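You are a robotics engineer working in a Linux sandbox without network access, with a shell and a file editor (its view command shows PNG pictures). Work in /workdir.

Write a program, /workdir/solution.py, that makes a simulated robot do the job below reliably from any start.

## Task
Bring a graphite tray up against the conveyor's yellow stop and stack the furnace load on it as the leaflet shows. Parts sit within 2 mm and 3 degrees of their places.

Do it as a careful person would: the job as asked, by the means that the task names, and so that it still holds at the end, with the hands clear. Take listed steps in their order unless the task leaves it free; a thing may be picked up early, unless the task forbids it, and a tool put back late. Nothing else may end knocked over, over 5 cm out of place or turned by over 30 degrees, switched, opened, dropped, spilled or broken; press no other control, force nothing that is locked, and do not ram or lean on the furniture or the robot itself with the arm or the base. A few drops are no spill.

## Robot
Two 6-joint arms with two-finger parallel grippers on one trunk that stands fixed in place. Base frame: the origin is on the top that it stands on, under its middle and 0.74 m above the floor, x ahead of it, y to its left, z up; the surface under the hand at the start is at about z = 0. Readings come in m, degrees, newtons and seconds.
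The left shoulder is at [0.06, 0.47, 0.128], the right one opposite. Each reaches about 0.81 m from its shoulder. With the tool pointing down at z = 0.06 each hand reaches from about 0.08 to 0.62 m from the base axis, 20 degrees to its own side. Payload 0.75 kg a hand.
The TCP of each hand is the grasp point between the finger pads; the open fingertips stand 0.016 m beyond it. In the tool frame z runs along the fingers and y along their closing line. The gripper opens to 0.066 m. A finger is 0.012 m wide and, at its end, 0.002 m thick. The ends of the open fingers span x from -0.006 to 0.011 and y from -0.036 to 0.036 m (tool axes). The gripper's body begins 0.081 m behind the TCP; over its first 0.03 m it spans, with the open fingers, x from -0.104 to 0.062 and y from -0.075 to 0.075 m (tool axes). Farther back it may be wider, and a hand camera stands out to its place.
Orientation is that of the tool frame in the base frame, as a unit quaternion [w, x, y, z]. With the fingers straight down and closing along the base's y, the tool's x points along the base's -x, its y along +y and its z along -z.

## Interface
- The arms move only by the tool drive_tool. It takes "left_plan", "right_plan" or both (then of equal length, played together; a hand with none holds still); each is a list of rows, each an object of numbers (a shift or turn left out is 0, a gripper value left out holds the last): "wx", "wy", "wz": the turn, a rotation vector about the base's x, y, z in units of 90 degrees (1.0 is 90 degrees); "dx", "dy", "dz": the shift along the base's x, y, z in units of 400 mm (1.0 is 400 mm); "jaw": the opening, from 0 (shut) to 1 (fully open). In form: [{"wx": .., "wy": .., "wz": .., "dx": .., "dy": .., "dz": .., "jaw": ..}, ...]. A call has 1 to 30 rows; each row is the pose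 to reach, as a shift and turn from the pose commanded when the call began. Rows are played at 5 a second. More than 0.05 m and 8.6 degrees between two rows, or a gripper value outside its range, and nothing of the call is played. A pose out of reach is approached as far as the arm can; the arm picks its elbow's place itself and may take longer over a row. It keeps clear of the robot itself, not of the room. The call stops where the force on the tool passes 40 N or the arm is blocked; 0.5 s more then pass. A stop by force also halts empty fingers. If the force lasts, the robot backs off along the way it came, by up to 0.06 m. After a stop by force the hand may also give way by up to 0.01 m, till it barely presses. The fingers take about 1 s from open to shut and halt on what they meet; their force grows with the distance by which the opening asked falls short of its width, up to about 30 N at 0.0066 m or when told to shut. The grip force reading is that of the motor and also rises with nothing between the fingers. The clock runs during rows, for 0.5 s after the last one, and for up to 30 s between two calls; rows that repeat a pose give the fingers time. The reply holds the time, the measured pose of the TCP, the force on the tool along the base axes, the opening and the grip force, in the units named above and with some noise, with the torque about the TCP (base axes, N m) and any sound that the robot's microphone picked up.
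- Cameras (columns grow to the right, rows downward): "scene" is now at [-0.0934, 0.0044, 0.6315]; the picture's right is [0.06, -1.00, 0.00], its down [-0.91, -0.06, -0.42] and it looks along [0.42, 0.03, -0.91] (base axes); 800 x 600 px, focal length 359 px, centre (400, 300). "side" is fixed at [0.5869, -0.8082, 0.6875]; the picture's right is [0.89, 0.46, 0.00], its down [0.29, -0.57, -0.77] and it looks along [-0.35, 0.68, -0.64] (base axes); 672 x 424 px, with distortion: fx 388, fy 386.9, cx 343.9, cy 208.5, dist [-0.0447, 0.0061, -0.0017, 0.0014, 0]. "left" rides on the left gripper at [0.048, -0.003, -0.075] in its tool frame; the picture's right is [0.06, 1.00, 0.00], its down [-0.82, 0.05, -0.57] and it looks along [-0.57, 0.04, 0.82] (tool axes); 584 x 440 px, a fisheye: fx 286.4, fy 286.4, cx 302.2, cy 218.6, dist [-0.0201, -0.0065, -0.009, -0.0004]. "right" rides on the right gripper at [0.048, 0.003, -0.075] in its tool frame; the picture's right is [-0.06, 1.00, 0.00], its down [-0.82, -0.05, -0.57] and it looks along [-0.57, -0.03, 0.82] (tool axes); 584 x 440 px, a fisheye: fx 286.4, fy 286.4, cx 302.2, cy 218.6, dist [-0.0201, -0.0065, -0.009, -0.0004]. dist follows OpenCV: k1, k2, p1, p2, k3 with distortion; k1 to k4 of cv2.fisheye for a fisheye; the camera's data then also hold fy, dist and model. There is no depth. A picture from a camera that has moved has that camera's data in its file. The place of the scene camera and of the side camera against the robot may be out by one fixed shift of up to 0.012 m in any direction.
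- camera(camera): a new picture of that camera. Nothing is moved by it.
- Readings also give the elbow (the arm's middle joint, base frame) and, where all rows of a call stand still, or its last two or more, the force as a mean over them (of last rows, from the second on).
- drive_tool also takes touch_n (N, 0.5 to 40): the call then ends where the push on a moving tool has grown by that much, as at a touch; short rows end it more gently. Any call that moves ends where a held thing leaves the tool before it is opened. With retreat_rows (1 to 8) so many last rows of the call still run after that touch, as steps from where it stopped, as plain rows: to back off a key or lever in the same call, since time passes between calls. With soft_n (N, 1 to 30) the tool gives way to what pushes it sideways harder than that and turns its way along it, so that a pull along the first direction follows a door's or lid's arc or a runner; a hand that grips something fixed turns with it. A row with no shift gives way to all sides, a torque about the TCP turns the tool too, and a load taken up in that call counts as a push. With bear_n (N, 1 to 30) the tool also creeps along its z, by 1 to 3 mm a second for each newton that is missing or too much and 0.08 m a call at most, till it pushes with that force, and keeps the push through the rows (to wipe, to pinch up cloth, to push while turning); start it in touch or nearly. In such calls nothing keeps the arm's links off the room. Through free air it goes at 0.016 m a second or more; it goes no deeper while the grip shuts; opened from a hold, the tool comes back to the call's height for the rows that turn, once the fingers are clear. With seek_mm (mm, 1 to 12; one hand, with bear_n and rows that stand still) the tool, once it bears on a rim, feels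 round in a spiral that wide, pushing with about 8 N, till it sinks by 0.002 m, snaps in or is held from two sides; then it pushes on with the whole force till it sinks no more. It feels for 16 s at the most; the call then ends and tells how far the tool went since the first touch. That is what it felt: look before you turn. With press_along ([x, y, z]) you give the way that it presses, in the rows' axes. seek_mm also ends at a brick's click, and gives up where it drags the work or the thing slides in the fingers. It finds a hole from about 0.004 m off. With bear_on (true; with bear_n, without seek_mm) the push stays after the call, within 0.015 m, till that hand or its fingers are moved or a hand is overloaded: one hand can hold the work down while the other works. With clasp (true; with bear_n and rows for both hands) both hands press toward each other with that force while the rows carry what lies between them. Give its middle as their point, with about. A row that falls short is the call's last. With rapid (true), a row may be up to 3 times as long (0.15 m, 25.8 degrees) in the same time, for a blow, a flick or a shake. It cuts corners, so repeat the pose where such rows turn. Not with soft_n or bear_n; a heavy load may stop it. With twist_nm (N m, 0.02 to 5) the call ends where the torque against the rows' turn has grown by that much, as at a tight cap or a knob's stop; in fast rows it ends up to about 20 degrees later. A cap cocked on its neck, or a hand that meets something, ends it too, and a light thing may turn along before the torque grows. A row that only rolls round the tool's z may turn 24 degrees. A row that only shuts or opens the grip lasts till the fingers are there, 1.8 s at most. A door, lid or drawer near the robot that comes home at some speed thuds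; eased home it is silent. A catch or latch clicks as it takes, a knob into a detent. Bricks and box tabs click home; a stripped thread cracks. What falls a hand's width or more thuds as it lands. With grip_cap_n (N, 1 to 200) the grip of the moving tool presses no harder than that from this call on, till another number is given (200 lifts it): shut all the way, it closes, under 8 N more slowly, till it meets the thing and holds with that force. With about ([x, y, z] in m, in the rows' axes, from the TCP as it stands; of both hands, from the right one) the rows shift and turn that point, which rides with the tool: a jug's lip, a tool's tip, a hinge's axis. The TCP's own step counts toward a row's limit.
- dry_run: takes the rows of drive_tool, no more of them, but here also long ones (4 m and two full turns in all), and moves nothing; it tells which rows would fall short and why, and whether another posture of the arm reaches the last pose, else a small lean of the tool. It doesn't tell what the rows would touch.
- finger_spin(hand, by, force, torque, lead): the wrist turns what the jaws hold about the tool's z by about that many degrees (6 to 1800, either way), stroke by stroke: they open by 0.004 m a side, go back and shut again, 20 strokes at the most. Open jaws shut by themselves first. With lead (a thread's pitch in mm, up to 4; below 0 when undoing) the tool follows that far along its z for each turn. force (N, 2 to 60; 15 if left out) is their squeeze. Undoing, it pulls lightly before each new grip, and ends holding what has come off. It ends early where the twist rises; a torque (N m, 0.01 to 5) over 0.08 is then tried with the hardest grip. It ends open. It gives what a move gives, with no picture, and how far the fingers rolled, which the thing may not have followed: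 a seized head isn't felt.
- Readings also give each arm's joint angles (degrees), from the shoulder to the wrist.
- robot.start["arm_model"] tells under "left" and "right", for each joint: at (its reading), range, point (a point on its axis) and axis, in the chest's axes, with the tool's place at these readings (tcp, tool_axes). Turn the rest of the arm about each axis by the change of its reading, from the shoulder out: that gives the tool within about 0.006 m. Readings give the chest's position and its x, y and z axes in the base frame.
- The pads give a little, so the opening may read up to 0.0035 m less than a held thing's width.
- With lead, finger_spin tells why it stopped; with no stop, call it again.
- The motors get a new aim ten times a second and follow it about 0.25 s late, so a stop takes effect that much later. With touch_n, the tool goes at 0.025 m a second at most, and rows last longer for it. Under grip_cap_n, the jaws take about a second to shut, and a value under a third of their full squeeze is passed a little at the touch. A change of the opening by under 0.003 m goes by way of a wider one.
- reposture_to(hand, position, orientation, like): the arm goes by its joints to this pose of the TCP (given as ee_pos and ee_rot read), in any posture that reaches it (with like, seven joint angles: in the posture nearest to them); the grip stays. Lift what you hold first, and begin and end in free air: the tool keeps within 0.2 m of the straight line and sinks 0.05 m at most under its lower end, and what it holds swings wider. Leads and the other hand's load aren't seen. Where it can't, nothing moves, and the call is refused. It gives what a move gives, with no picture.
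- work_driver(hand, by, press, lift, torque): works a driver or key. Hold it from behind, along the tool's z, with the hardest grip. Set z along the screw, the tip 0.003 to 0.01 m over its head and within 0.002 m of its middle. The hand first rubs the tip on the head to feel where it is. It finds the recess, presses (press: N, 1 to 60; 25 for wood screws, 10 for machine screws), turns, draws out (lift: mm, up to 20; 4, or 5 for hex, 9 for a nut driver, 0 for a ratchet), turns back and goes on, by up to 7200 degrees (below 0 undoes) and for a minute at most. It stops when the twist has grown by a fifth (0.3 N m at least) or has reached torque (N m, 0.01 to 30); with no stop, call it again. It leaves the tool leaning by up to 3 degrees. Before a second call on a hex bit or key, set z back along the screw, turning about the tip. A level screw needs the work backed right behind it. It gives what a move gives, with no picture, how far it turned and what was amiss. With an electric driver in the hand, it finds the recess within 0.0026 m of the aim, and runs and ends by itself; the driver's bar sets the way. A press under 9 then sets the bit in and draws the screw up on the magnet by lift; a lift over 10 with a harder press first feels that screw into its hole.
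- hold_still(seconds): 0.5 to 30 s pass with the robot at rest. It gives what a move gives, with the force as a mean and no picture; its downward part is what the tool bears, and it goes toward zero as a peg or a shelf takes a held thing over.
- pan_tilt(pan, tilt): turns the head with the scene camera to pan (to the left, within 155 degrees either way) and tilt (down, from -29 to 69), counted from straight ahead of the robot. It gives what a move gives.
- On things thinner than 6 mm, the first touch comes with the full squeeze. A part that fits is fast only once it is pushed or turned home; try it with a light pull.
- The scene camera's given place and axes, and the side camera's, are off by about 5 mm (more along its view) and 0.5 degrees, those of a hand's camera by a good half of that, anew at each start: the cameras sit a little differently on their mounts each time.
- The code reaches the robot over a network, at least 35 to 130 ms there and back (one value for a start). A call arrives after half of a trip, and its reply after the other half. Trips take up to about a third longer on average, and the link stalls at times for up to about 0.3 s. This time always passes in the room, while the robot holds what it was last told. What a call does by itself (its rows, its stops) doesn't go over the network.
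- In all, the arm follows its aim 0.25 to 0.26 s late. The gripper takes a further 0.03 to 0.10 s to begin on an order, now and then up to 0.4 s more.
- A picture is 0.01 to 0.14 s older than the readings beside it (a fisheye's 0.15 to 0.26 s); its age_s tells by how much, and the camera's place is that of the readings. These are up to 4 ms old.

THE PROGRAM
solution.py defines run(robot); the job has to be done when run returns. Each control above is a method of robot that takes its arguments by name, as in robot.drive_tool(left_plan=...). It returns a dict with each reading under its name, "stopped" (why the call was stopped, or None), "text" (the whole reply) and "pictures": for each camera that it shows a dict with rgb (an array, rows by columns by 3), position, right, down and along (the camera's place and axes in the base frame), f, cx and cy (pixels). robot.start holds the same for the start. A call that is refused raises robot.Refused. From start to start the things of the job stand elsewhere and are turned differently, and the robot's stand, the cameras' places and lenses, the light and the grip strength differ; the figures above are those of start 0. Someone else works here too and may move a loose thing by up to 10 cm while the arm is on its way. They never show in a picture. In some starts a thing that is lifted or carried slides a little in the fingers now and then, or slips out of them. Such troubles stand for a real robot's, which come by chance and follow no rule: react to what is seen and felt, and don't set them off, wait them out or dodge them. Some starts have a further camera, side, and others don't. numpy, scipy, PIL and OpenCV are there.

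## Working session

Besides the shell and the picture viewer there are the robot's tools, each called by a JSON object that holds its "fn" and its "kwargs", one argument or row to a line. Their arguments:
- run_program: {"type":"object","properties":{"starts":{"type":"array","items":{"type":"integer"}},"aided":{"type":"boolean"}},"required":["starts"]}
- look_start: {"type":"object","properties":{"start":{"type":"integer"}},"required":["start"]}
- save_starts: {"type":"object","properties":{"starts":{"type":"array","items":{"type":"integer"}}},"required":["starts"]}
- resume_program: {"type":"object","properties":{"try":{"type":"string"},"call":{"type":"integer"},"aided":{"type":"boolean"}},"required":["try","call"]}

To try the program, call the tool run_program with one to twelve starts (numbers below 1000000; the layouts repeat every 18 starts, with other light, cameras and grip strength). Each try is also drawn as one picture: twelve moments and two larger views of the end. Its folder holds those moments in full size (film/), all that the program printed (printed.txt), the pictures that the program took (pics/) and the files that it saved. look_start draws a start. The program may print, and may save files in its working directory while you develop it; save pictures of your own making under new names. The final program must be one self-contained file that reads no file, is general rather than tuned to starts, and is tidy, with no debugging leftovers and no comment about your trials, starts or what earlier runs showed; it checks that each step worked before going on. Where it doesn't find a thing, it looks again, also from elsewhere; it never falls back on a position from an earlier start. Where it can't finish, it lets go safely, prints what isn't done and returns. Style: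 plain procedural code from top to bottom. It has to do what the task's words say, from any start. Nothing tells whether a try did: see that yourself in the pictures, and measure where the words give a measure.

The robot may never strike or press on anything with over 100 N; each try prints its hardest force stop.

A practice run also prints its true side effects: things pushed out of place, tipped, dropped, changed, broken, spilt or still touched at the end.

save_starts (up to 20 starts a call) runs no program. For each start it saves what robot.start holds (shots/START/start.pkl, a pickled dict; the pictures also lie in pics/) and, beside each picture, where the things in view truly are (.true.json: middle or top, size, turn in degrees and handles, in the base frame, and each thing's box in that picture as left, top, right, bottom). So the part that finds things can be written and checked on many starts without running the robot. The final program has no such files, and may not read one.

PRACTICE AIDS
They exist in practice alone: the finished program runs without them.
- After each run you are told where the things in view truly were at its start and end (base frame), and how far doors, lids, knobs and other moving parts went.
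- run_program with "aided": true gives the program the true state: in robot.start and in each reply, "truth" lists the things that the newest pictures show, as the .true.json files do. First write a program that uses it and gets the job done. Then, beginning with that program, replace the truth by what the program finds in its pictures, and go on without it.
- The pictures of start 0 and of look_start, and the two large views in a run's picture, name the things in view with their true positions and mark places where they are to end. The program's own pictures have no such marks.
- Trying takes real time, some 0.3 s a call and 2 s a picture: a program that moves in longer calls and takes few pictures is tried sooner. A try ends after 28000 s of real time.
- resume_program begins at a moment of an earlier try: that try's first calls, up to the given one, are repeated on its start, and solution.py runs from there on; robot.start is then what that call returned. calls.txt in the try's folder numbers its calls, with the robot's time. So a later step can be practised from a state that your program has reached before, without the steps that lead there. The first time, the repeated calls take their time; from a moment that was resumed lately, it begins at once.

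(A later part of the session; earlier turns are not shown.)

```bash
cd /workdir && sed -n 648,690p runs/035_start117/log.txt | cut -c1-240; echo ------; sed -n 825,882p runs/035_start117/log.txt | cut -c1-240
```

```text
[612 1181s] PICK left bush(250,28,99 lean 0 to -20) ([250, 29, 99], 0, 97.0)
[613 1184s] travel left [250.82  26.09 164.32] q [-68. -53.  54.   2.  88.  -6.] miss [-0.29  0.07 -0.02  0.06  0.3  -0.16]
[614 1184s] photo left True off [ 0.5 -0.3 -1. ] [0.86 0.77 0.82] [100  77 343] {0: (([ -1.08, 121.6 ,  90.59]), ([ 0.12,  0.32, -0.14]))}
[614 1184s] parts 16 
[617 1191s] settle 2 miss [ 0.43 -1.02  0.73] bias [-0.13 -0.98 -0.22  0.13  0.05 -0.15]
[618 1191s] photo left True off [ 0.5  0.3 -0.8] [0.83 0.65 0.83] [ 71  77 228] {0: (([ -0.84, 122.67,  90.36]), ([ 0.2 ,  0.31, -0.12]))}
[618 1191s]   last look 1.00 0.81 [-0.52 -1.02 -0.44]
[619 1193s]   descent goal q [-67.9 -51.8  61.5   2.1  79.3  -6.4] miss [ 0.14 -0.01 -0.15  0.11 -0.06 -0.16] [ 1.78 -0.17  0.86] bias [-0.13 -0.98 -0.22  0.13  0.05 -0.15] F [0.8, -0.2, 2.3] 
[620 1195s] descend miss [ 1.42  0.56 -2.4 ] [0.52 0.08 0.28] tilt 0
[621 1196s] CLOSED bush 18.9 grip [ 3.13  0.   23.94] [ 0.  0. -1.]
[623 1199s] photo left True off [ 0.9  0.1 -0.5] [0.91 0.   0.86] [ 77   0 184] {0: (([ -0.81, 122.56,  90.56]), ([ 0.1 ,  0.28, -0.14]))}
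[623 1199s] inhand True [ 2.38  0.04 24.63] [-0.48  0.23] grasp [ 3.13  0.   23.94]
[624 1201s] travel left [250.2   27.34 147.46] q [-68. -53.  57.   2.  84.   1.] miss [-0.01  0.55  0.18  0.06 -0.08 -0.2 ]
[625 1201s] photo left True off [0.8 2.3 0.1] [0.97 0.   0.82] [ 44   0 143] {0: (([ -0.4 , 125.31,  90.47]), ([ 0.16,  0.25, -0.05]))}
[625 1201s] inhand True [ 1.97  0.28 25.38] [-1.54 -0.77] grasp [ 3.13  0.   23.94]
[629 1212s] settle 4 miss [0.02 0.08 2.18] bias [-0.12 -1.07 -0.37  0.03  0.08 -0.04]
[630 1214s] LOWERED bush [ 0.82 -0.02  1.09] lean [0.23 0.2 ] tool 2 F [-1.8, 3.4, 7.9]
[631 1214s] photo left True off [0.4 2.1 0.3] [0.98 0.   0.82] [19  0 94] {0: (([ -0.63, 125.11,  90.57]), ([ 0.12,  0.27, -0.08]))}
[631 1214s] inhand True [-4.7   1.07 28.74] [12.26 -3.28] grasp [-4.7   1.07 27.84]
[633 1218s] travel left [250.81  30.75 151.87] q [-67. -42.  39.  -1. 105.   2.] miss [ 0.06 -0.66  1.16  0.13 -0.64  0.22]
[634 1218s] photo left True off [0.3 0.2 1. ] [0.96 0.   0.82] [ 50   0 176] {0: (([ -0.89, 122.64,  90.64]), ([ 0.04,  0.23, -0.3 ]))}
[634 1218s] inhand True [-5.34  1.33 29.14] [13.35 -3.52] grasp [-4.7   1.07 27.84]
[637 1227s] settle 3 miss [ 0.01 -0.05 -0.27] bias [-0.15 -1.11 -0.28 -0.02  0.03 -0.09]
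[638 1229s] LOWERED bush [ 0.13  0.45 -3.04] lean [ 0.42 -0.39] tool 15 F [-0.5, 1.6, 5.9]
[639 1229s] photo left True off [-0.2  0.9  0.3] [0.95 0.   0.67] [20  0 88] {0: (([ -0.88, 122.75,  90.57]), ([ 0.1 ,  0.25, -0.15]))}
[639 1229s] inhand True [-5.43  0.7  29.21] [13.33 -2.32] grasp [-4.7   1.07 27.84]
[643 1235s] photo left True off [-0.1 -0.5  0.4] [0.96 0.75 0.77] [ 66  77 241] {0: (([ -0.84, 122.04,  90.67]), ([ 0.03,  0.23, -0.23]))}
[643 1235s]   sight bush [-48.   0.] pic 643 sight 1.00 match 0.53 lean 6.6  ([249, 36, 102], 11, 76.0)
[643 1235s] INSPECT
[644 1238s] travel left [233.81  59.13 170.94] q [-68. -66.  73.   2.  75.  -0.] miss [-0.3   0.24 -0.    0.02  0.05  0.01]
[645 1238s] photo left True off [ 0.7 -0.1 -0.3] [0.83 0.81 0.81] [ 93  77 318] {0: (([ -0.7 , 122.4 ,  90.64]), ([ 0.08,  0.27, -0.05]))}
[645 1238s]   sight bush [-48.   0.] pic 645 sight 0.81 match 0.46 lean 6.2  ([249, 36, 102], 11, 76.0)
[646 1241s] travel left [217.46  39.46 170.96] q [-74. -62.  67.   8.  79. -51.] miss [-0.26 -0.11 -0.12  0.04  0.3   0.19]
[647 1241s] photo left True off [-0.1 -1.1 -0.4] [0.91 0.8  0.76] [172  77 371] {0: (([ -0.75, 121.85,  90.72]), ([ 0.04,  0.28, -0.16]))}
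[647 1241s]   sight bush [-48.   0.] pic 647 sight 1.00 match 0.48 lean 5.8  ([249, 36, 102], 11, 76.0)
[648 1246s] travel left [259.74  61.11 170.98] q [-63. -62.  68.  -4.  79.  51.] miss [ 0.2   0.21 -0.21 -0.24  0.22  0.3 ]
[649 1246s] photo left True off [ 1.  -0.  -1.4] [0.86 0.82 0.69] [ 98  77 290] {0: (([ -0.88, 122.96,  90.24]), ([ 0.05,  0.21, -0.04]))}
[649 1246s]   sight bush [-48.   0.] pic 649 sight 1.00 match 0.51 lean 4.6  ([249, 36, 102], 11, 76.0)
[650 1249s] travel left [284.4   65.73 232.2 ] q [-62. -56.  46.   2.  99.  16.] miss [ 0.34 -0.11 -0.01 -0.14 -0.02  0.53]
[651 1249s] photo left True off [ 0.2 -0.5  0.3] [0.88 0.82 0.85] [152  77 356] {0: (([ -0.68, 122.08,  90.64]), ([ 0.02,  0.22, -0.02]))}
[651 1249s] parts 16 b ODD bush(247,37,97 lean 8 to 57) ([249, 36, 102], 11, 76.0)
[651 1249s] INSPECTED [False]
[651 1249s]   OFF bush [-48.   0.] REDO 1 0.00 0 None [-1.09 -0.51 -1.37 -0.71] ([249, 36, 102], 11, 76.0)
------
[761 1448s] PICK left bush(249,89,99 lean 1 to -19) ([250, 88, 99], 0, -61.0)
[762 1451s] travel left [250.36  86.82 164.76] q [-65. -64.  72.   2.  82.  -3.] miss [-0.23  0.49 -0.54 -0.    0.47  0.13]
[763 1451s] photo left True off [0.5 0.8 0.2] [0.85 0.79 0.86] [ 89  77 377] {0: (([ -0.66, 122.93,  90.63]), ([ 0.17,  0.51, -0.24]))}
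[763 1451s] parts 16 
[766 1458s] settle 2 miss [-1.31  0.64 -1.47] bias [-0.11 -1.   -0.17 -0.01 -0.21 -0.17]
[767 1458s] photo left True off [0.3 0.8 0.6] [0.85 0.75 0.85] [ 84  77 248] {0: (([ -0.65, 122.74,  90.68]), ([ 0.18,  0.52, -0.24]))}
[767 1458s]   last look 0.99 0.80 [-0.34 -0.61 -0.74]
[768 1460s]   descent goal q [-64.9 -62.6  78.3   2.1  73.1  -3.5] miss [ 0.07 -0.32  0.22  0.05 -0.31 -0.31] [0.67 0.29 1.3 ] bias [-0.11 -1.   -0.17 -0.01 -0.21 -0.17] F [-0.3, -1.3, 2.4] 
[769 1462s] descend miss [ 1.43  0.65 -1.18] [0.17 0.01 0.28] tilt 0
[770 1463s] CLOSED bush 18.2 grip [ 1.9   0.   25.25] [-0.  0. -1.]
[772 1466s] photo left True off [-0.   0.6 -0.4] [0.8  0.   0.88] [ 90   0 209] {0: (([ -0.49, 122.58,  90.68]), ([ 0.2 ,  0.52, -0.28]))}
[772 1466s] inhand True [ 0.67  0.18 26.81] [-1.54  0.13] grasp [ 1.9   0.   25.25]
[773 1468s] travel left [249.2   87.84 150.09] q [-65. -65.  75.   2.  77.  -4.] miss [-0.14  0.16 -0.07  0.13  0.08 -0.05]
[774 1468s] photo left True off [-0.2 -0.  -0.3] [0.87 0.   0.81] [ 82   0 199] {0: (([ -0.87, 121.87,  90.77]), ([ 0.23,  0.53, -0.29]))}
[774 1468s] inhand True [ 0.63  0.43 26.93] [-1.55 -1.92] grasp [ 1.9   0.   25.25]
[776 1474s] settle 2 miss [-0.15 -0.32  1.82] bias [-0.17 -0.89 -0.33 -0.07 -0.03 -0.27]
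[777 1476s] LOWERED bush [-0.31  0.5  -1.54] lean [ 1.09 -0.63] tool 3 F [-1.1, 2.3, 6.7]
[778 1476s] photo left True off [-0.7 -0.   0.3] [0.89 0.   0.89] [ 39   0 166] {0: (([ -0.57, 121.88,  90.68]), ([ 0.19,  0.5 , -0.34]))}
[778 1476s] inhand True [ 1.97  0.47 29.69] [-14.27  -2.02] grasp [ 1.97  0.47 28.79]
[780 1480s] travel left [247.16  92.24 152.58] q [-64. -74.  88.   1.  60.  -3.] miss [-0.02  0.15  0.11  0.08 -0.01 -0.18]
[781 1480s] photo left True off [ 0.3 -0.6 -0. ] [0.81 0.   0.87] [ 78   0 194] {0: (([ -0.33, 122.4 ,  90.73]), ([ 0.18,  0.51, -0.38]))}
[781 1480s] inhand True [ 1.84  0.08 29.83] [-14.13  -0.01] grasp [ 1.97  0.47 28.79]
[786 1494s] settle 5 miss [-0.21  0.01 -1.19] bias [-0.3  -0.79 -0.38  0.17 -0.1  -0.27]
[787 1496s] LOWERED bush [-0.23  0.39 -1.04] lean [ 0.46 -0.48] tool 14 F [0.2, 1.6, 5.0]
[788 1496s] photo left True off [ 0.4 -0.   0.1] [0.69 0.   0.83] [ 62   0 169] {0: (([ -0.3 , 122.28,  90.84]), ([ 0.21,  0.52, -0.41]))}
[788 1496s] inhand True [-2.83  0.2  30.33] [ 2.86 -0.35] grasp [ 1.97  0.47 28.79]
[790 1501s] travel left [249.19  88.82 153.79] q [-65. -62.  71.   1.  84.  -3.] miss [-0.22 -0.11  0.34  0.   -0.33  0.03]
[791 1501s] photo left True off [0.1 0.2 0.1] [0.82 0.   0.86] [ 88   0 194] {0: (([ -0.72, 121.84,  90.81]), ([ 0.22,  0.54, -0.37]))}
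[791 1501s] inhand True [-0.8   0.23 29.53] [-1.12  0.13] grasp [ 1.97  0.47 28.79]
[793 1506s] settle 2 miss [-0.13  0.13  0.55] bias [-0.17 -0.72 -0.45  0.06  0.09 -0.18]
[794 1508s] LOWERED bush [-0.19  0.22 -1.55] lean [ 0.6  -0.76] tool 0 F [-0.5, 2.8, 7.2]
[795 1508s] photo left True off [0.  0.2 0.5] [0.74 0.   0.85] [ 60   0 163] {0: (([ -0.57, 121.67,  90.83]), ([ 0.22,  0.53, -0.47]))}
[795 1508s] inhand True [-8.52  1.09 34.12] [13.21 -2.99] grasp [-8.52  1.09 33.22]
[797 1513s] travel left [250.08  87.84 158.57] q [-63. -55.  59.  -2.  98.  -2.] miss [ 0.06  0.1   0.02  0.2  -0.03  0.08]
[798 1513s] photo left True off [-0.4  0.4  1.3] [0.94 0.   0.91] [ 75   0 147] {0: (([ -0.38, 122.39,  90.75]), ([ 0.19,  0.5 , -0.4 ]))}
[798 1513s] inhand True [-8.79  0.58 33.96] [13.91 -1.31] grasp [-8.52  1.09 33.22]
[806 1536s] settle 8 miss [-0.61  0.77  0.48] bias [-0.19 -0.93 -0.21 -0.02 -0.01 -0.16]
[807 1538s] LOWERED bush [-0.57  1.97 -5.95] lean [ 1.   -0.97] tool 15 F [-1.5, 2.3, 1.2]
[808 1538s] photo left True off [-0.8  0.7  1.2] [0.97 0.   0.89] [ 47   0 134] {0: (([ -0.54, 122.2 ,  90.79]), ([ 0.21,  0.53, -0.4 ]))}
[808 1538s] inhand True [-8.88  0.48 34.25] [13.82 -1.4 ] grasp [-8.52  1.09 33.22]
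[812 1543s] photo left True off [0.  1.4 1. ] [0.92 0.73 0.83] [ 98  77 237] {0: (([ -0.3 , 123.72,  90.56]), ([ 0.23,  0.53, -0.34]))}
[812 1543s]   sight bush [-48.  58.] pic 812 sight 1.00 match 0.39 lean 1.1  ([247, 98, 102], 0, -61.0)
[812 1543s] INSPECT
[813 1547s] travel left [232.36 118.11 171.59] q [-65. -76.  86.   2.  71.  -0.] miss [-0.12  0.22 -0.32  0.05  0.54  0.01]
[814 1547s] photo left True off [0.5 0.5 0.4] [0.86 0.79 0.82] [103  77 267] {0: (([ -0.18, 123.5 ,  90.7 ]), ([ 0.19,  0.54, -0.25]))}
[814 1547s]   sight bush [-48.  58.] pic 814 sight 0.93 match 0.42 lean 5.4  ([247, 98, 102], 0, -61.0)
[815 1550s] travel left [216.9   97.22 171.58] q [-71. -72.  81.   8.  75. -53.] miss [-0.14 -0.14  0.15  0.09  0.12 -0.05]
[816 1550s] photo left True off [-0.4  0.1  0.8] [0.94 0.78 0.8 ] [163  77 334] {0: (([ -0.66, 123.71,  90.74]), ([ 0.18,  0.55, -0.34]))}
[816 1550s]   sight bush [-48.  58.] pic 816 sight 0.73 match 0.44 lean 6.8  ([247, 98, 102], 0, -61.0)
[817 1555s] travel left [257.65 121.84 171.58] q [-59. -73.  82.  -4.  75.  52.] miss [ 0.25  0.01  0.24 -0.19  0.02  0.13]
[818 1555s] photo left True off [ 1.3  0.6 -0.2] [0.9  0.79 0.79] [103  77 289] {0: (([ -0.27, 123.72,  90.47]), ([ 0.18,  0.46, -0.36]))}
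[818 1555s]   sight bush [-48.  58.] pic 818 sight 1.00 match 0.34 lean 3.1  ([247, 98, 102], 0, -61.0)
[819 1559s] travel left [269.61 101.06 258.6 ] q [-61. -58.  45.  -0. 110. -17.] miss [-0.04  0.24 -0.41 -0.06  0.19  0.27]
[820 1559s] photo left True off [0.4 0.3 1.2] [0.9  0.84 0.91] [240  77 267] {0: (([ -0.18, 123.15,  90.66]), ([ 0.17,  0.5 , -0.32]))}
[820 1559s] parts 16 b ODD bush(244,98,101 lean 1 to 43) ([247, 98, 102], 0, -61.0)
[820 1559s] INSPECTED [False]
[820 1559s]   OFF bush [-48.  58.] REDO 2 0.00 0 None [-1.   -0.08 -1.77 -0.28] ([247, 98, 102], 0, -61.0)
[820 1559s] PICK left bush(244,98,101 lean 1 to 43) ([247, 98, 102], 0, -61.0)
```

```bash
cd /workdir && cat src/b_arm.py
```

```text
# ---------------------------------------------------------------- the arms

def read_pose(reading, name):
    w, x, y, z = reading[name + "_ee_rot"]
    return frame(reading[name + "_ee_pos"], Rotation.from_quat([x, y, z, w]).as_rotvec())


def camera_pose(data):
    axes = Rotation.from_matrix(np.array([data["right"], data["down"], data["along"]], float).T)
    return frame(data["position"], axes.as_rotvec())


def new_arm(start, name, index):
    """`offsets`, `base` and `mount` are what calibration finds; `aim` is the pose last commanded."""
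    model = start["arm_model"][name]
    shoulder, elbow, wrist, tcp = np.array([model["point"][i] for i in (1, 3, 5)] + [model["tcp"]])
    arm = Record(name=name, index=index, shoulder=shoulder + start["chest position"],
                 links=(0, norm(elbow - shoulder), norm(wrist - elbow), 0, norm(tcp - wrist), 0),
                 offsets=np.zeros(6), base=np.eye(4), fingers_found=False, pictured_at=np.zeros(6), unexplained=np.eye(4),
                 aim=read_pose(start, name), slack=np.zeros(6), bias=np.zeros(6), adrift=True, parked=False,
                 holds=None, grip=None, grasp=None, stance=None, righting=False, unloaded=None)
    arm.mount = inv(arm.aim) @ camera_pose(start["pictures"][name])
    take_reading(arm, start)
    arm.came_from = arm.joints
    return arm


def chain(arm, joints):
    """The frames of the six joints and of the tool, on the arm as it is drawn."""
    pose, frames = frame(arm.shoulder), []
    for i, axis in enumerate(JOINT_AXES):
        frames.append(pose @ spin(axis, joints[..., i]))
        pose = frames[-1] @ frame((arm.links[i], 0, 0))
    return frames + [pose @ spin(1, 90 * DEG)]


def unchain(arm, pose):
    """The joint angles for a pose of the drawn arm; the elbow comes out straight if it is too far."""
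    _, upper, fore, _, hand, _ = arm.links
    x, y, z = np.moveaxis(carry(pose, (0, 0, -hand)) - arm.shoulder, -1, 0)
    bend = np.arccos(np.clip((x * x + y * y + z * z - upper ** 2 - fore ** 2) / (2 * upper * fore), -1, 1))
    swing = np.arctan2(y, x)
    pitch = -np.arctan2(z, np.hypot(x, y)) - np.arctan2(fore * np.sin(bend), upper + fore * np.cos(bend))
    rest = spin(1, -pitch - bend) @ spin(2, -swing) @ pose @ spin(1, -90 * DEG)
    return np.stack([swing, pitch, bend, np.arctan2(rest[..., 1, 0], -rest[..., 2, 0]),
                     np.arccos(np.clip(rest[..., 0, 0], -1, 1)), np.arctan2(rest[..., 0, 1], rest[..., 0, 2])], -1)


def tool_at(arm, joints=None):
    """Where the tool truly is at these joint readings (by default the present ones)."""
    return arm.base @ chain(arm, (arm.joints if joints is None else joints) + arm.offsets)[-1]


def joints_for(arm, pose):
    return unchain(arm, inv(arm.base) @ pose) - arm.offsets


def elbow_clear(arm, joints):
    """Whether the back of the elbow, which sticks out behind a folded arm, stays off the wall."""
    corners = carry(chain(arm, joints)[1], grid([0.294], (-0.045, 0.045), [0.089]))
    return corners[..., 1].max(-1) < LIMIT_LEFT


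def strain(arm, joints):
    """A cost for an awkward posture; infinite for one that the arm cannot take."""
    stretched, folded = np.maximum(0, 45 * DEG - joints[..., 2]), np.maximum(0, joints[..., 2] - 132 * DEG)
    cost = stretched / (8 * DEG) + folded / (4 * DEG) + np.abs(joints[..., 5]) / (70 * DEG)
    return np.where(((joints > JOINT_LOW) & (joints < JOINT_HIGH)).all(-1) & elbow_clear(arm, joints), cost, np.inf)


def pointing(heading, tilt, roll=0.0):
    """The tool pointing down with its camera behind it, tilted toward the heading and rolled."""
    return spin(2, heading) @ spin(1, np.pi - tilt) @ spin(0, roll)


def heading_to(arm, point):
    return np.arctan2(point[1] - arm.shoulder[1], point[0] - arm.shoulder[0])


def take_reading(arm, reading):
    arm.reading = reading
    arm.joints = unchain(arm, read_pose(reading, arm.name))
    arm.opening = reading[arm.name + "_grip_width"]
    if arm.holds:
        arm.holds.pose = tool_at(arm) @ arm.grip


def drive(w, arm, path, opening=None):
    """Plays rows of joint angles. Each joint is led by its friction's slack in the way that it turns."""
    commands, last = [], arm.joints if len(path) == 1 else path[0]
    for joints in path:
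        arm.slack = np.where(np.abs(joints - last) > 1e-5, np.sign(joints - last) * JOINT_SLACK, arm.slack)
        commands.append(joints + arm.slack + arm.bias)
        last = joints
    command(w, arm, chain(arm, np.array(commands))[-1], opening)


def command(w, arm, poses, opening=None):
    """Sends poses of the drawn arm, in calls that keep to the limits."""
    steps, last = [], arm.aim
    for pose in poses:
        shift, turn = pose[:3, 3] - last[:3, 3], turn_of(pose @ inv(last))
        count = int(max(norm(shift) / 0.048, norm(turn) / (8.3 * DEG))) + 1
        steps += [frame(last[:3, 3] + share * shift, share * turn) @ frame(turn=turn_of(last))
                  for share in np.arange(1, count + 1) / count]
        last = pose
    while steps:
        rows, start = [], arm.aim
        while steps and len(rows) < 30 and norm(turn_of(arm.aim @ inv(start))) < 160 * DEG:
            arm.aim = steps.pop(0)
            values = np.r_[(arm.aim[:3, 3] - start[:3, 3]) / 0.4, turn_of(arm.aim @ inv(start)) / (90 * DEG)]
            rows.append(dict(zip(("dx", "dy", "dz", "wx", "wy", "wz"), values.tolist())))
            if opening is not None:
                rows[-1]["jaw"] = float(min(1, opening / FULL_OPENING))
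        take_reading(arm, w.robot.drive_tool(**{arm.name + "_plan": rows}))
        arm.parked = False
        trouble = arm.reading["stopped"] or ("out of reach" if "out of reach" in arm.reading["text"] else None)
        if trouble:
            arm.aim, arm.adrift = read_pose(arm.reading, arm.name), True
            raise Setback(f"the {arm.name} arm was stopped ({trouble})")
        if has_slipped(arm):
            raise Setback(f"the {arm.holds.kind} has slipped out of the {arm.name} hand")


def has_slipped(arm):
    return arm.holds is not None and arm.opening < 8 * MM


def set_jaws(w, arm, opening):
    command(w, arm, [arm.aim], opening)


def relax(w, arm):
    """Takes the push off whatever the hand bears on, without moving it."""
    arm.slack = np.zeros(6)
    command(w, arm, chain(arm, (arm.joints + arm.bias)[None])[-1])


def take_up_aim(w, arm):
    """Commands an absolute pose in free air, so that later shifts start from a known one."""
    arm.aim = read_pose(arm.reading, arm.name)
    x, y, z, real = Rotation.from_matrix(arm.aim[:3, :3]).as_quat().tolist()
    try:
        take_reading(arm, w.robot.reposture_to(hand=arm.name, position=arm.aim[:3, 3].tolist(), orientation=[real, x, y, z],
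                                               like=[float(a) for a in arm.reading[arm.name + "_joint angles"]]))
    except w.robot.Refused:
        pass
    arm.adrift = False


def eased(count):
    share = np.arange(count + 1) / count
    return (share - np.sin(2 * np.pi * share) / (4 * np.pi))[:, None]


def sweep(arm, start, goal):
    """Rows that turn all joints evenly from start to goal."""
    poses = tool_at(arm, np.linspace(start, goal, 6))
    length = norm(np.diff(poses[:, :3, 3], axis=0), axis=1).sum()
    turn = norm(turn_of(poses[1:] @ inv(poses[:-1])), axis=1).sum()
    return start + eased(int(max(length / 0.026, turn / (5.3 * DEG))) + 2) * (goal - start)


def straight(arm, start, goal, stride=8 * MM):
    """Rows that take the tool along a straight line between two poses."""
    move = inv(start) @ goal
    share = eased(int(max(norm(move[:3, 3]) / stride, norm(turn_of(move)) / (4 * DEG))) + 2)
    return joints_for(arm, start @ frame(share * move[:3, 3], share * turn_of(move)))


def moving_points(arm, opening):
    held = [carry(arm.grip, thing_points(arm.holds.kind))] if arm.holds else []
    return np.vstack([hand_points(opening)] + held)


def clearance(poses, points, solids):
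    return distance(carry(poses, points), solids).min(-1)


def loose_parts_layer():
    """Keeps the hands above the height at which parts may stand unseen."""
    return box(-1, 1, -1, 1, -1, TALLEST_PART)


def lifted_to(arm, joints, height, radius):
    """The joint angles with the tool at least this high and, if given, this far from the shoulder."""
    pose = tool_at(arm, joints)
    out = np.r_[pose[:2, 3] - arm.shoulder[:2], 0]
    shift = (0, 0, max(0, height - pose[2, 3])) + out * ((radius or norm(out)) / norm(out) - 1)
    return np.clip(joints_for(arm, frame(shift) @ pose), JOINT_LOW, JOINT_HIGH)


def find_way(w, arm, start, goal, opening):
    """The lowest way between two sets of joint angles that keeps clear of everything, or else the
    best there is; and by how much it falls short of the room wanted."""
    points, solids = moving_points(arm, opening), obstacles(w) + [loose_parts_layer()]
    ends = tool_at(arm, np.array([start, goal]))
    room_at_ends = clearance(ends, points, solids)
    least, way = np.inf, None
    for radius, height in product((None, 0.42, 0.32, 0.26), (0, 0.085, 0.11, 0.135, 0.16, 0.2, 0.25)):
        stations = [start, lifted_to(arm, start, height, radius), lifted_to(arm, goal, height, radius), goal]
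        path = np.vstack([sweep(arm, a, b)[1:] for a, b in zip(stations, stations[1:]) if np.abs(a - b).max() > 1e-4] + [goal])
        poses = tool_at(arm, np.vstack([path, (path[1:] + path[:-1]) / 2]))
        from_ends = norm(poses[:, None, :3, 3] - ends[:, :3, 3], axis=2)
        wanted = np.minimum(15 * MM, (room_at_ends - 2 * MM + 0.15 * from_ends).min(1))
        lack = (wanted - clearance(poses, points, solids)).max() + (not elbow_clear(arm, path).all())
        if lack < least:
            least, way = lack, path
        if lack <= 0:
            break
    return way, least


def parking(arm):
    return joints_for(arm, frame((arm.shoulder[0] + 0.28, arm.shoulder[1], 0.22)) @ pointing(0.0, 0.0))


def route(w, arm, goal, opening):
    """Like find_way, but by way of the arm's last or its parking place where that is clearer."""
    best = find_way(w, arm, arm.joints, goal, opening)
    for via in (arm.came_from, parking(arm)):
        if best[1] > 2 * MM:
            (first, a), (second, b) = find_way(w, arm, arm.joints, via, opening), find_way(w, arm, via, goal, opening)
            best = min(best, (np.vstack([first, second]), max(a, b) + MM), key=lambda way: way[1])
    return best


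def travel(w, arm, goal, opening=None):
    if arm.adrift and tool_at(arm)[2, 3] > 0.1 and not arm.holds:
        take_up_aim(w, arm)
    way, lack = route(w, arm, goal, max(arm.opening, opening or 0))
    if lack > 10 * MM:
        raise Setback(f"the {arm.name} arm has no clear way")
    arm.came_from = arm.joints
    drive(w, arm, np.vstack([arm.joints, way]), opening)


def park(w, arm):
    """Draws the arm back over its own side of the table."""
    travel(w, arm, parking(arm), None if arm.holds else FULL_OPENING)
    arm.parked = True


def go(w, arm, goal, opening=None):
    """Travels once the other arm is out of the way."""
    other = w.arms[1 - arm.index]
    if not other.parked:
        park(w, other)
    travel(w, arm, goal, opening)


def lead_in(arm, goal, onward):
    """Joint offsets from which to come in, so that every joint is still turning as it arrives and
    stops where its friction always leaves it, while the tool hardly swerves. If the tool is to move
    on from there, each joint comes in the way that it will go on turning."""
    pose = tool_at(arm, goal)
    rates = (tool_at(arm, goal + 1e-4 * np.eye(6))[:, :3, 3] - pose[:3, 3]) / 1e-4
    natural = goal - joints_for(arm, frame(5 * MM * np.asarray(onward)) @ pose)
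    leads = np.array(list(product((-1, 1), [0], *[(-1, 1)] * 4))) * JOINT_LEAD
    leads[:, 1] = np.clip((14 * MM - leads @ rates[:, 2]) / rates[1, 2], -3.5 * DEG, -JOINT_LEAD[1])
    shift = leads @ rates
    swerve = norm(shift[:, :2], axis=1) / np.maximum(shift[:, 2], 1e-4)
    against = (np.sign(leads) != np.sign(natural)) @ np.abs(natural) / (0.5 * DEG)
    return leads[np.argmin(swerve + against)], rates[1]


def learn_bias(arm, goal, share):
    arm.bias = np.clip(arm.bias + share * (goal - arm.joints), -4 * DEG, 4 * DEG)


def settle(w, arm, goal, tolerance, tries, onward=(0, 0, 0)):
    """Brings the arm to these joint angles from just above, and learns its bias from each miss."""
    lead, fall = lead_in(arm, goal, onward)
    shares = np.array([1, 1, 0.7, 0.45, 0.27, 0.14, 0.06, 0.02, 0, 0])[:, None]
    for done in range(tries):
        drive(w, arm, np.vstack([arm.joints, goal + shares * lead]))
        miss = tool_at(arm)[:3, 3] - tool_at(arm, goal)[:3, 3]
        aside = norm(miss - fall * miss[2] / fall[2])
        learn_bias(arm, goal, 0.8 if aside > 2 * MM or abs(miss[2]) > 5 * MM else 1 / (done + 1.6))
        if aside < tolerance * (1 + done / 5) and abs(miss[2]) < 3.5 * MM:
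            return


def shift_tool(w, arm, shift, stride=4 * MM):
    here = tool_at(arm)
    drive(w, arm, straight(arm, here, frame(shift) @ here, stride))


def dipped(arm, joints, depth):
    """The joint angles with the tool lowered by the shoulder alone."""
    return joints + np.eye(6)[1] * depth / norm(tool_at(arm, joints)[:2, 3] - arm.shoulder[:2])


def dip(w, arm, depth):
    """Lowers the hand by the shoulder alone, so that the other joints stay where they are."""
    start = unchain(arm, arm.aim)
    path = start + eased(int(abs(depth) / (3 * MM)) + 2)[1:] * (dipped(arm, start, depth) - start)
    command(w, arm, chain(arm, np.vstack([path, path[-1]]))[-1])
```

```bash
cd /workdir && ls runs/035_start117 | head; ls runs/035_start117/pics | sed -n 1,5p; ls runs/035_start117/pics | wc -l; cat hooks.py; cat mont.py | head -30; cat replay.py | head -60
```

```text
calls.pkl
calls.txt
film
film.png
log.txt
pics
printed.txt
solution.py
000_left.json
000_left.png
000_right.json
000_right.png
000_scene.json
518
"""Development prints, patched over the program's functions."""
import numpy as np, time
np.set_printoptions(suppress=True,precision=2,linewidth=200)
def install(M,robot):
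    def wrap(name,after,before=None):
        f=getattr(M,name,None)
        if f is None: return
        def g(*a,**k):
            try: before and before(*a,**k)
            except Exception as e: print('hook',name,repr(e))
            r=f(*a,**k)
            try: after and after(r,*a,**k)
            except Exception as e: print('hook',name,repr(e))
            return r
        setattr(M,name,g)
    def P(*a): print(f'[{robot.n} {robot.t:.0f}s]',*a,flush=True)
    M.P=P; D=np.degrees; mm=lambda p:p[:3,3]*1000
    def truth(name,near):
        c=[t for t in (robot.truth or []) if name in t['name']]
        if not c: return None
        t=min(c,key=lambda t:np.linalg.norm(np.array(t['centre'])-near[:3]))
        return ([round(1000*v) for v in t['centre']],t['tilt'],t['yaw']) if np.hypot(*(np.array(t['centre'][:2])-near[:2]))<0.03 else None
    M.truth=truth
    def desc(p): return f"{p.kind}({','.join(str(round(v*1000)) for v in M.centre_of(p))} lean {D(M.lean_of(p.pose)):.0f} to {D(np.arctan2(p.pose[1,2],p.pose[0,2])):.0f})"
    M.desc=desc
    def ph(pic,w,arm):
        pic.n=robot.n
        P('photo',arm.name,pic.fitted,'off',(M.carry(w.conveyor@M.inv(pic.conveyor),M.tool_at(arm)[:3,3])*1000-mm(M.tool_at(arm))).round(1) if pic.fitted else '',pic.matched/(pic.shown+1e-9),pic.shown.astype(int),{k:(mm(M.inv(pic.conveyor)@v),D(M.turn_of(M.inv(pic.conveyor)@v))) for k,v in pic.trays.items()}.__repr__().replace('array','')) if hasattr(pic,'matched') else P('photo',arm.name)
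    wrap('photo',ph)
    def cal(r,w,arm,v): P('CAL',arm.name,[int(100*p.matched[0]/p.shown[0]) for p in r],D(arm.offsets),'mount',mm(arm.mount),'base',(M.carry(arm.base,arm.shoulder)-arm.shoulder)*1000,D(M.turn_of(arm.base)))
    wrap('calibrate',cal)
    wrap('find_conveyor',lambda r,w:P('conveyor',mm(w.conveyor),D(M.turn_of(w.conveyor))))
    wrap('find_card',lambda r,w,p:P('card',r,mm(w.card),D(M.turn_of(w.card))))
    wrap('note_parts',lambda r,w,p:P('parts',len(w.parts),''.join(sorted(q.kind[0] for q in M.loose_parts(w))),*[f'ODD {desc(q)} {truth(q.kind,M.centre_of(q))}' for q in M.loose_parts(w) if M.fallen(q) or q.pose[2,3]>.02]))
    def tv(r,w,arm,goal,o=None): P('travel',arm.name,mm(M.tool_at(arm,goal)),'q',D(goal).round(),'miss',D(arm.joints-goal))
    wrap('travel',tv)
    n0=[0]
    def st0(*a,**k): n0[0]=robot.n
    def st(r,w,arm,goal,*a,**k): P('settle',robot.n-n0[0],'miss',mm(M.tool_at(arm))-mm(M.tool_at(arm,goal)),'bias',D(arm.bias))
    wrap('settle',st,st0)
    wrap('descend',lambda r,w,arm,pose,*a:P('descend miss',mm(M.tool_at(arm))-mm(pose),D(M.turn_of(M.tool_at(arm)@M.inv(pose))),'tilt',round(180-D(M.lean_of(pose)))))
    wrap('close_on',lambda r,w,arm,t,*a:P('CLOSED',t.kind,round(arm.opening*1000,1),'grip',mm(arm.grip),arm.grip[:3,2]))
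    wrap('pick',None,lambda w,arm,part,*a:P('PICK',arm.name,desc(part),truth(part.kind,M.centre_of(part))))
    wrap('measure_grip',lambda r,w,arm,pic:P('inhand',r,mm(arm.grip),D(arm.grip[:2,2]),'grasp',mm(arm.grasp)))
    def lo(r,w,arm,target,*a):
        P('LOWERED',arm.holds.kind,mm(arm.holds.pose)-mm(target),'lean',D(arm.holds.pose[:2,2]),'tool',round(180-D(M.lean_of(M.tool_at(arm)))),'F',arm.reading[arm.name+'_ft_force'])
    wrap('lower_onto',lo)
    def sp(f,w,pic,place):
        if f.clear: P('  sight',place.kind,mm(place.seat)[:2],f'pic {pic.n} sight {f.sight:.2f} match {f.match:.2f} lean {D(f.lean):.1f}','T' if f.telling else '',truth(place.kind,mm(place.tray.pose@place.seat)/1000+(0,0,.01)))
    wrap('sight_place',sp)
    wrap('guide',lambda r,w,p,*a:P('guided',mm(w.arms[0].holds.pose)-mm(p),D(M.turn_of(w.arms[0].holds.pose@M.inv(p))),'bias',D(w.arms[0].bias)))
    wrap('sight_tray',lambda r,w,t,p:P('SIGHT',mm(M.inv(r)@t.pose),D(M.turn_of(M.inv(r)@t.pose)),'tool',mm(M.tool_at(w.arms[0])),'F',w.arms[0].reading['left_ft_force'],truth('tray',t.pose[:3,3])))
    wrap('release_tray',lambda r,w,t:P('TRAY SET',mm(M.inv(w.conveyor)@t.pose),D(M.turn_of(M.inv(w.conveyor)@t.pose)),truth('tray',t.pose[:3,3])))
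    wrap('refind_tray',lambda r,w,t:P('REFOUND',mm(t.pose),D(M.turn_of(t.pose)),truth('tray',t.pose[:3,3])))
    wrap('push_tray',None,lambda w,t,way:P('PUSH',way))
    oft=M.fit_thing
    def ft(w,pic,kind,pose,*a):
        r=oft(w,pic,kind,pose,*a)
        if __import__('sys')._getframe(1).f_code.co_name=='descend': P('  last look',f'{r.sight:.2f} {r.match:.2f}',mm(r.pose)-mm(pose))
        return r
    M.fit_thing=ft
    wrap('put_aside',lambda r,w,arm,t:P('ASIDE'))
    wrap('recover',lambda r,w:P('RECOVERED',len(w.parts)))
    def insp(r,w,p):
        P('INSPECTED',[q.done for q in p])
        for q in p: P('  OFF',q.kind,mm(q.seat)[:2],'done' if q.done else 'REDO',q.reseatings,f'{M.off_by(q)*1e3:.2f}',len(q.offsets),np.median(q.offsets,0)*1e3 if q.offsets else None,q.strays.ravel()*1e3,truth(q.kind,mm(q.tray.pose@q.seat)/1000+(0,0,.01)))
    wrap('inspect',insp,lambda w,p:P('INSPECT'))
    wrap('gauge_stack',lambda r,w,p:P('GAUGE',r,np.mean([q.strays for q in p],0).ravel()*1e3,'lower',mm(w.lower.drift)[:2]))
    wrap('survey',lambda r,w:P('SURVEY',len(w.parts),''.join(sorted(q.kind[0] for q in w.parts))))
    for s in ('make_room','square_up','stack_tray'): wrap(s,None,lambda w,s=s:P(s.upper()))
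    od=M.drive
    def dr(w,arm,path,*a,**k):
        r=od(w,arm,path,*a,**k)
        if __import__('sys')._getframe(1).f_code.co_name=='descend': P('  descent goal q',D(path[-1]).round(1),'miss',D(arm.joints-path[-1]),mm(M.tool_at(arm))-mm(M.tool_at(arm,path[-1])),'bias',D(arm.bias),'F',arm.reading[arm.name+'_ft_force'],arm.reading['text'][:0])
        return r
    M.drive=dr
import sys, cv2, numpy as np
def mont(files, out, cols=3, scale=1.0, gamma=1.0):
    ims=[]
    for f in files:
        im=cv2.imread(f) if isinstance(f,str) else f
        if gamma!=1: im=(255*(im/255.)**gamma).astype(np.uint8)
        if scale!=1: im=cv2.resize(im,None,fx=scale,fy=scale,interpolation=cv2.INTER_CUBIC if scale>1 else cv2.INTER_AREA)
        if isinstance(f,str): cv2.putText(im,f.split('/')[-1][:-4],(5,18),0,0.55,(0,255,255),1)
        ims.append(im)
    h=max(i.shape[0] for i in ims); w=max(i.shape[1] for i in ims)
    rows=(len(ims)+cols-1)//cols
    M=np.zeros((rows*h,cols*w,3),np.uint8)
    for k,i in enumerate(ims): M[k//cols*h:k//cols*h+i.shape[0],k%cols*w:k%cols*w+i.shape[1]]=i
    cv2.imwrite(out,M)
if __name__=="__main__":
    mont(sys.argv[5:],sys.argv[1],int(sys.argv[2]),float(sys.argv[3]),float(sys.argv[4]))
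import os; os.environ['OMP_NUM_THREADS']='1'; os.environ['OPENBLAS_NUM_THREADS']='1'
import sys, importlib; sys.path.insert(0,'/workdir')
import main, hooks, dbg
r=dbg.Replay(sys.argv[1]); hooks.install(main,r)
try: importlib.import_module(sys.argv[2]).job(main,r)
except dbg.End as e: print('END',e)
```

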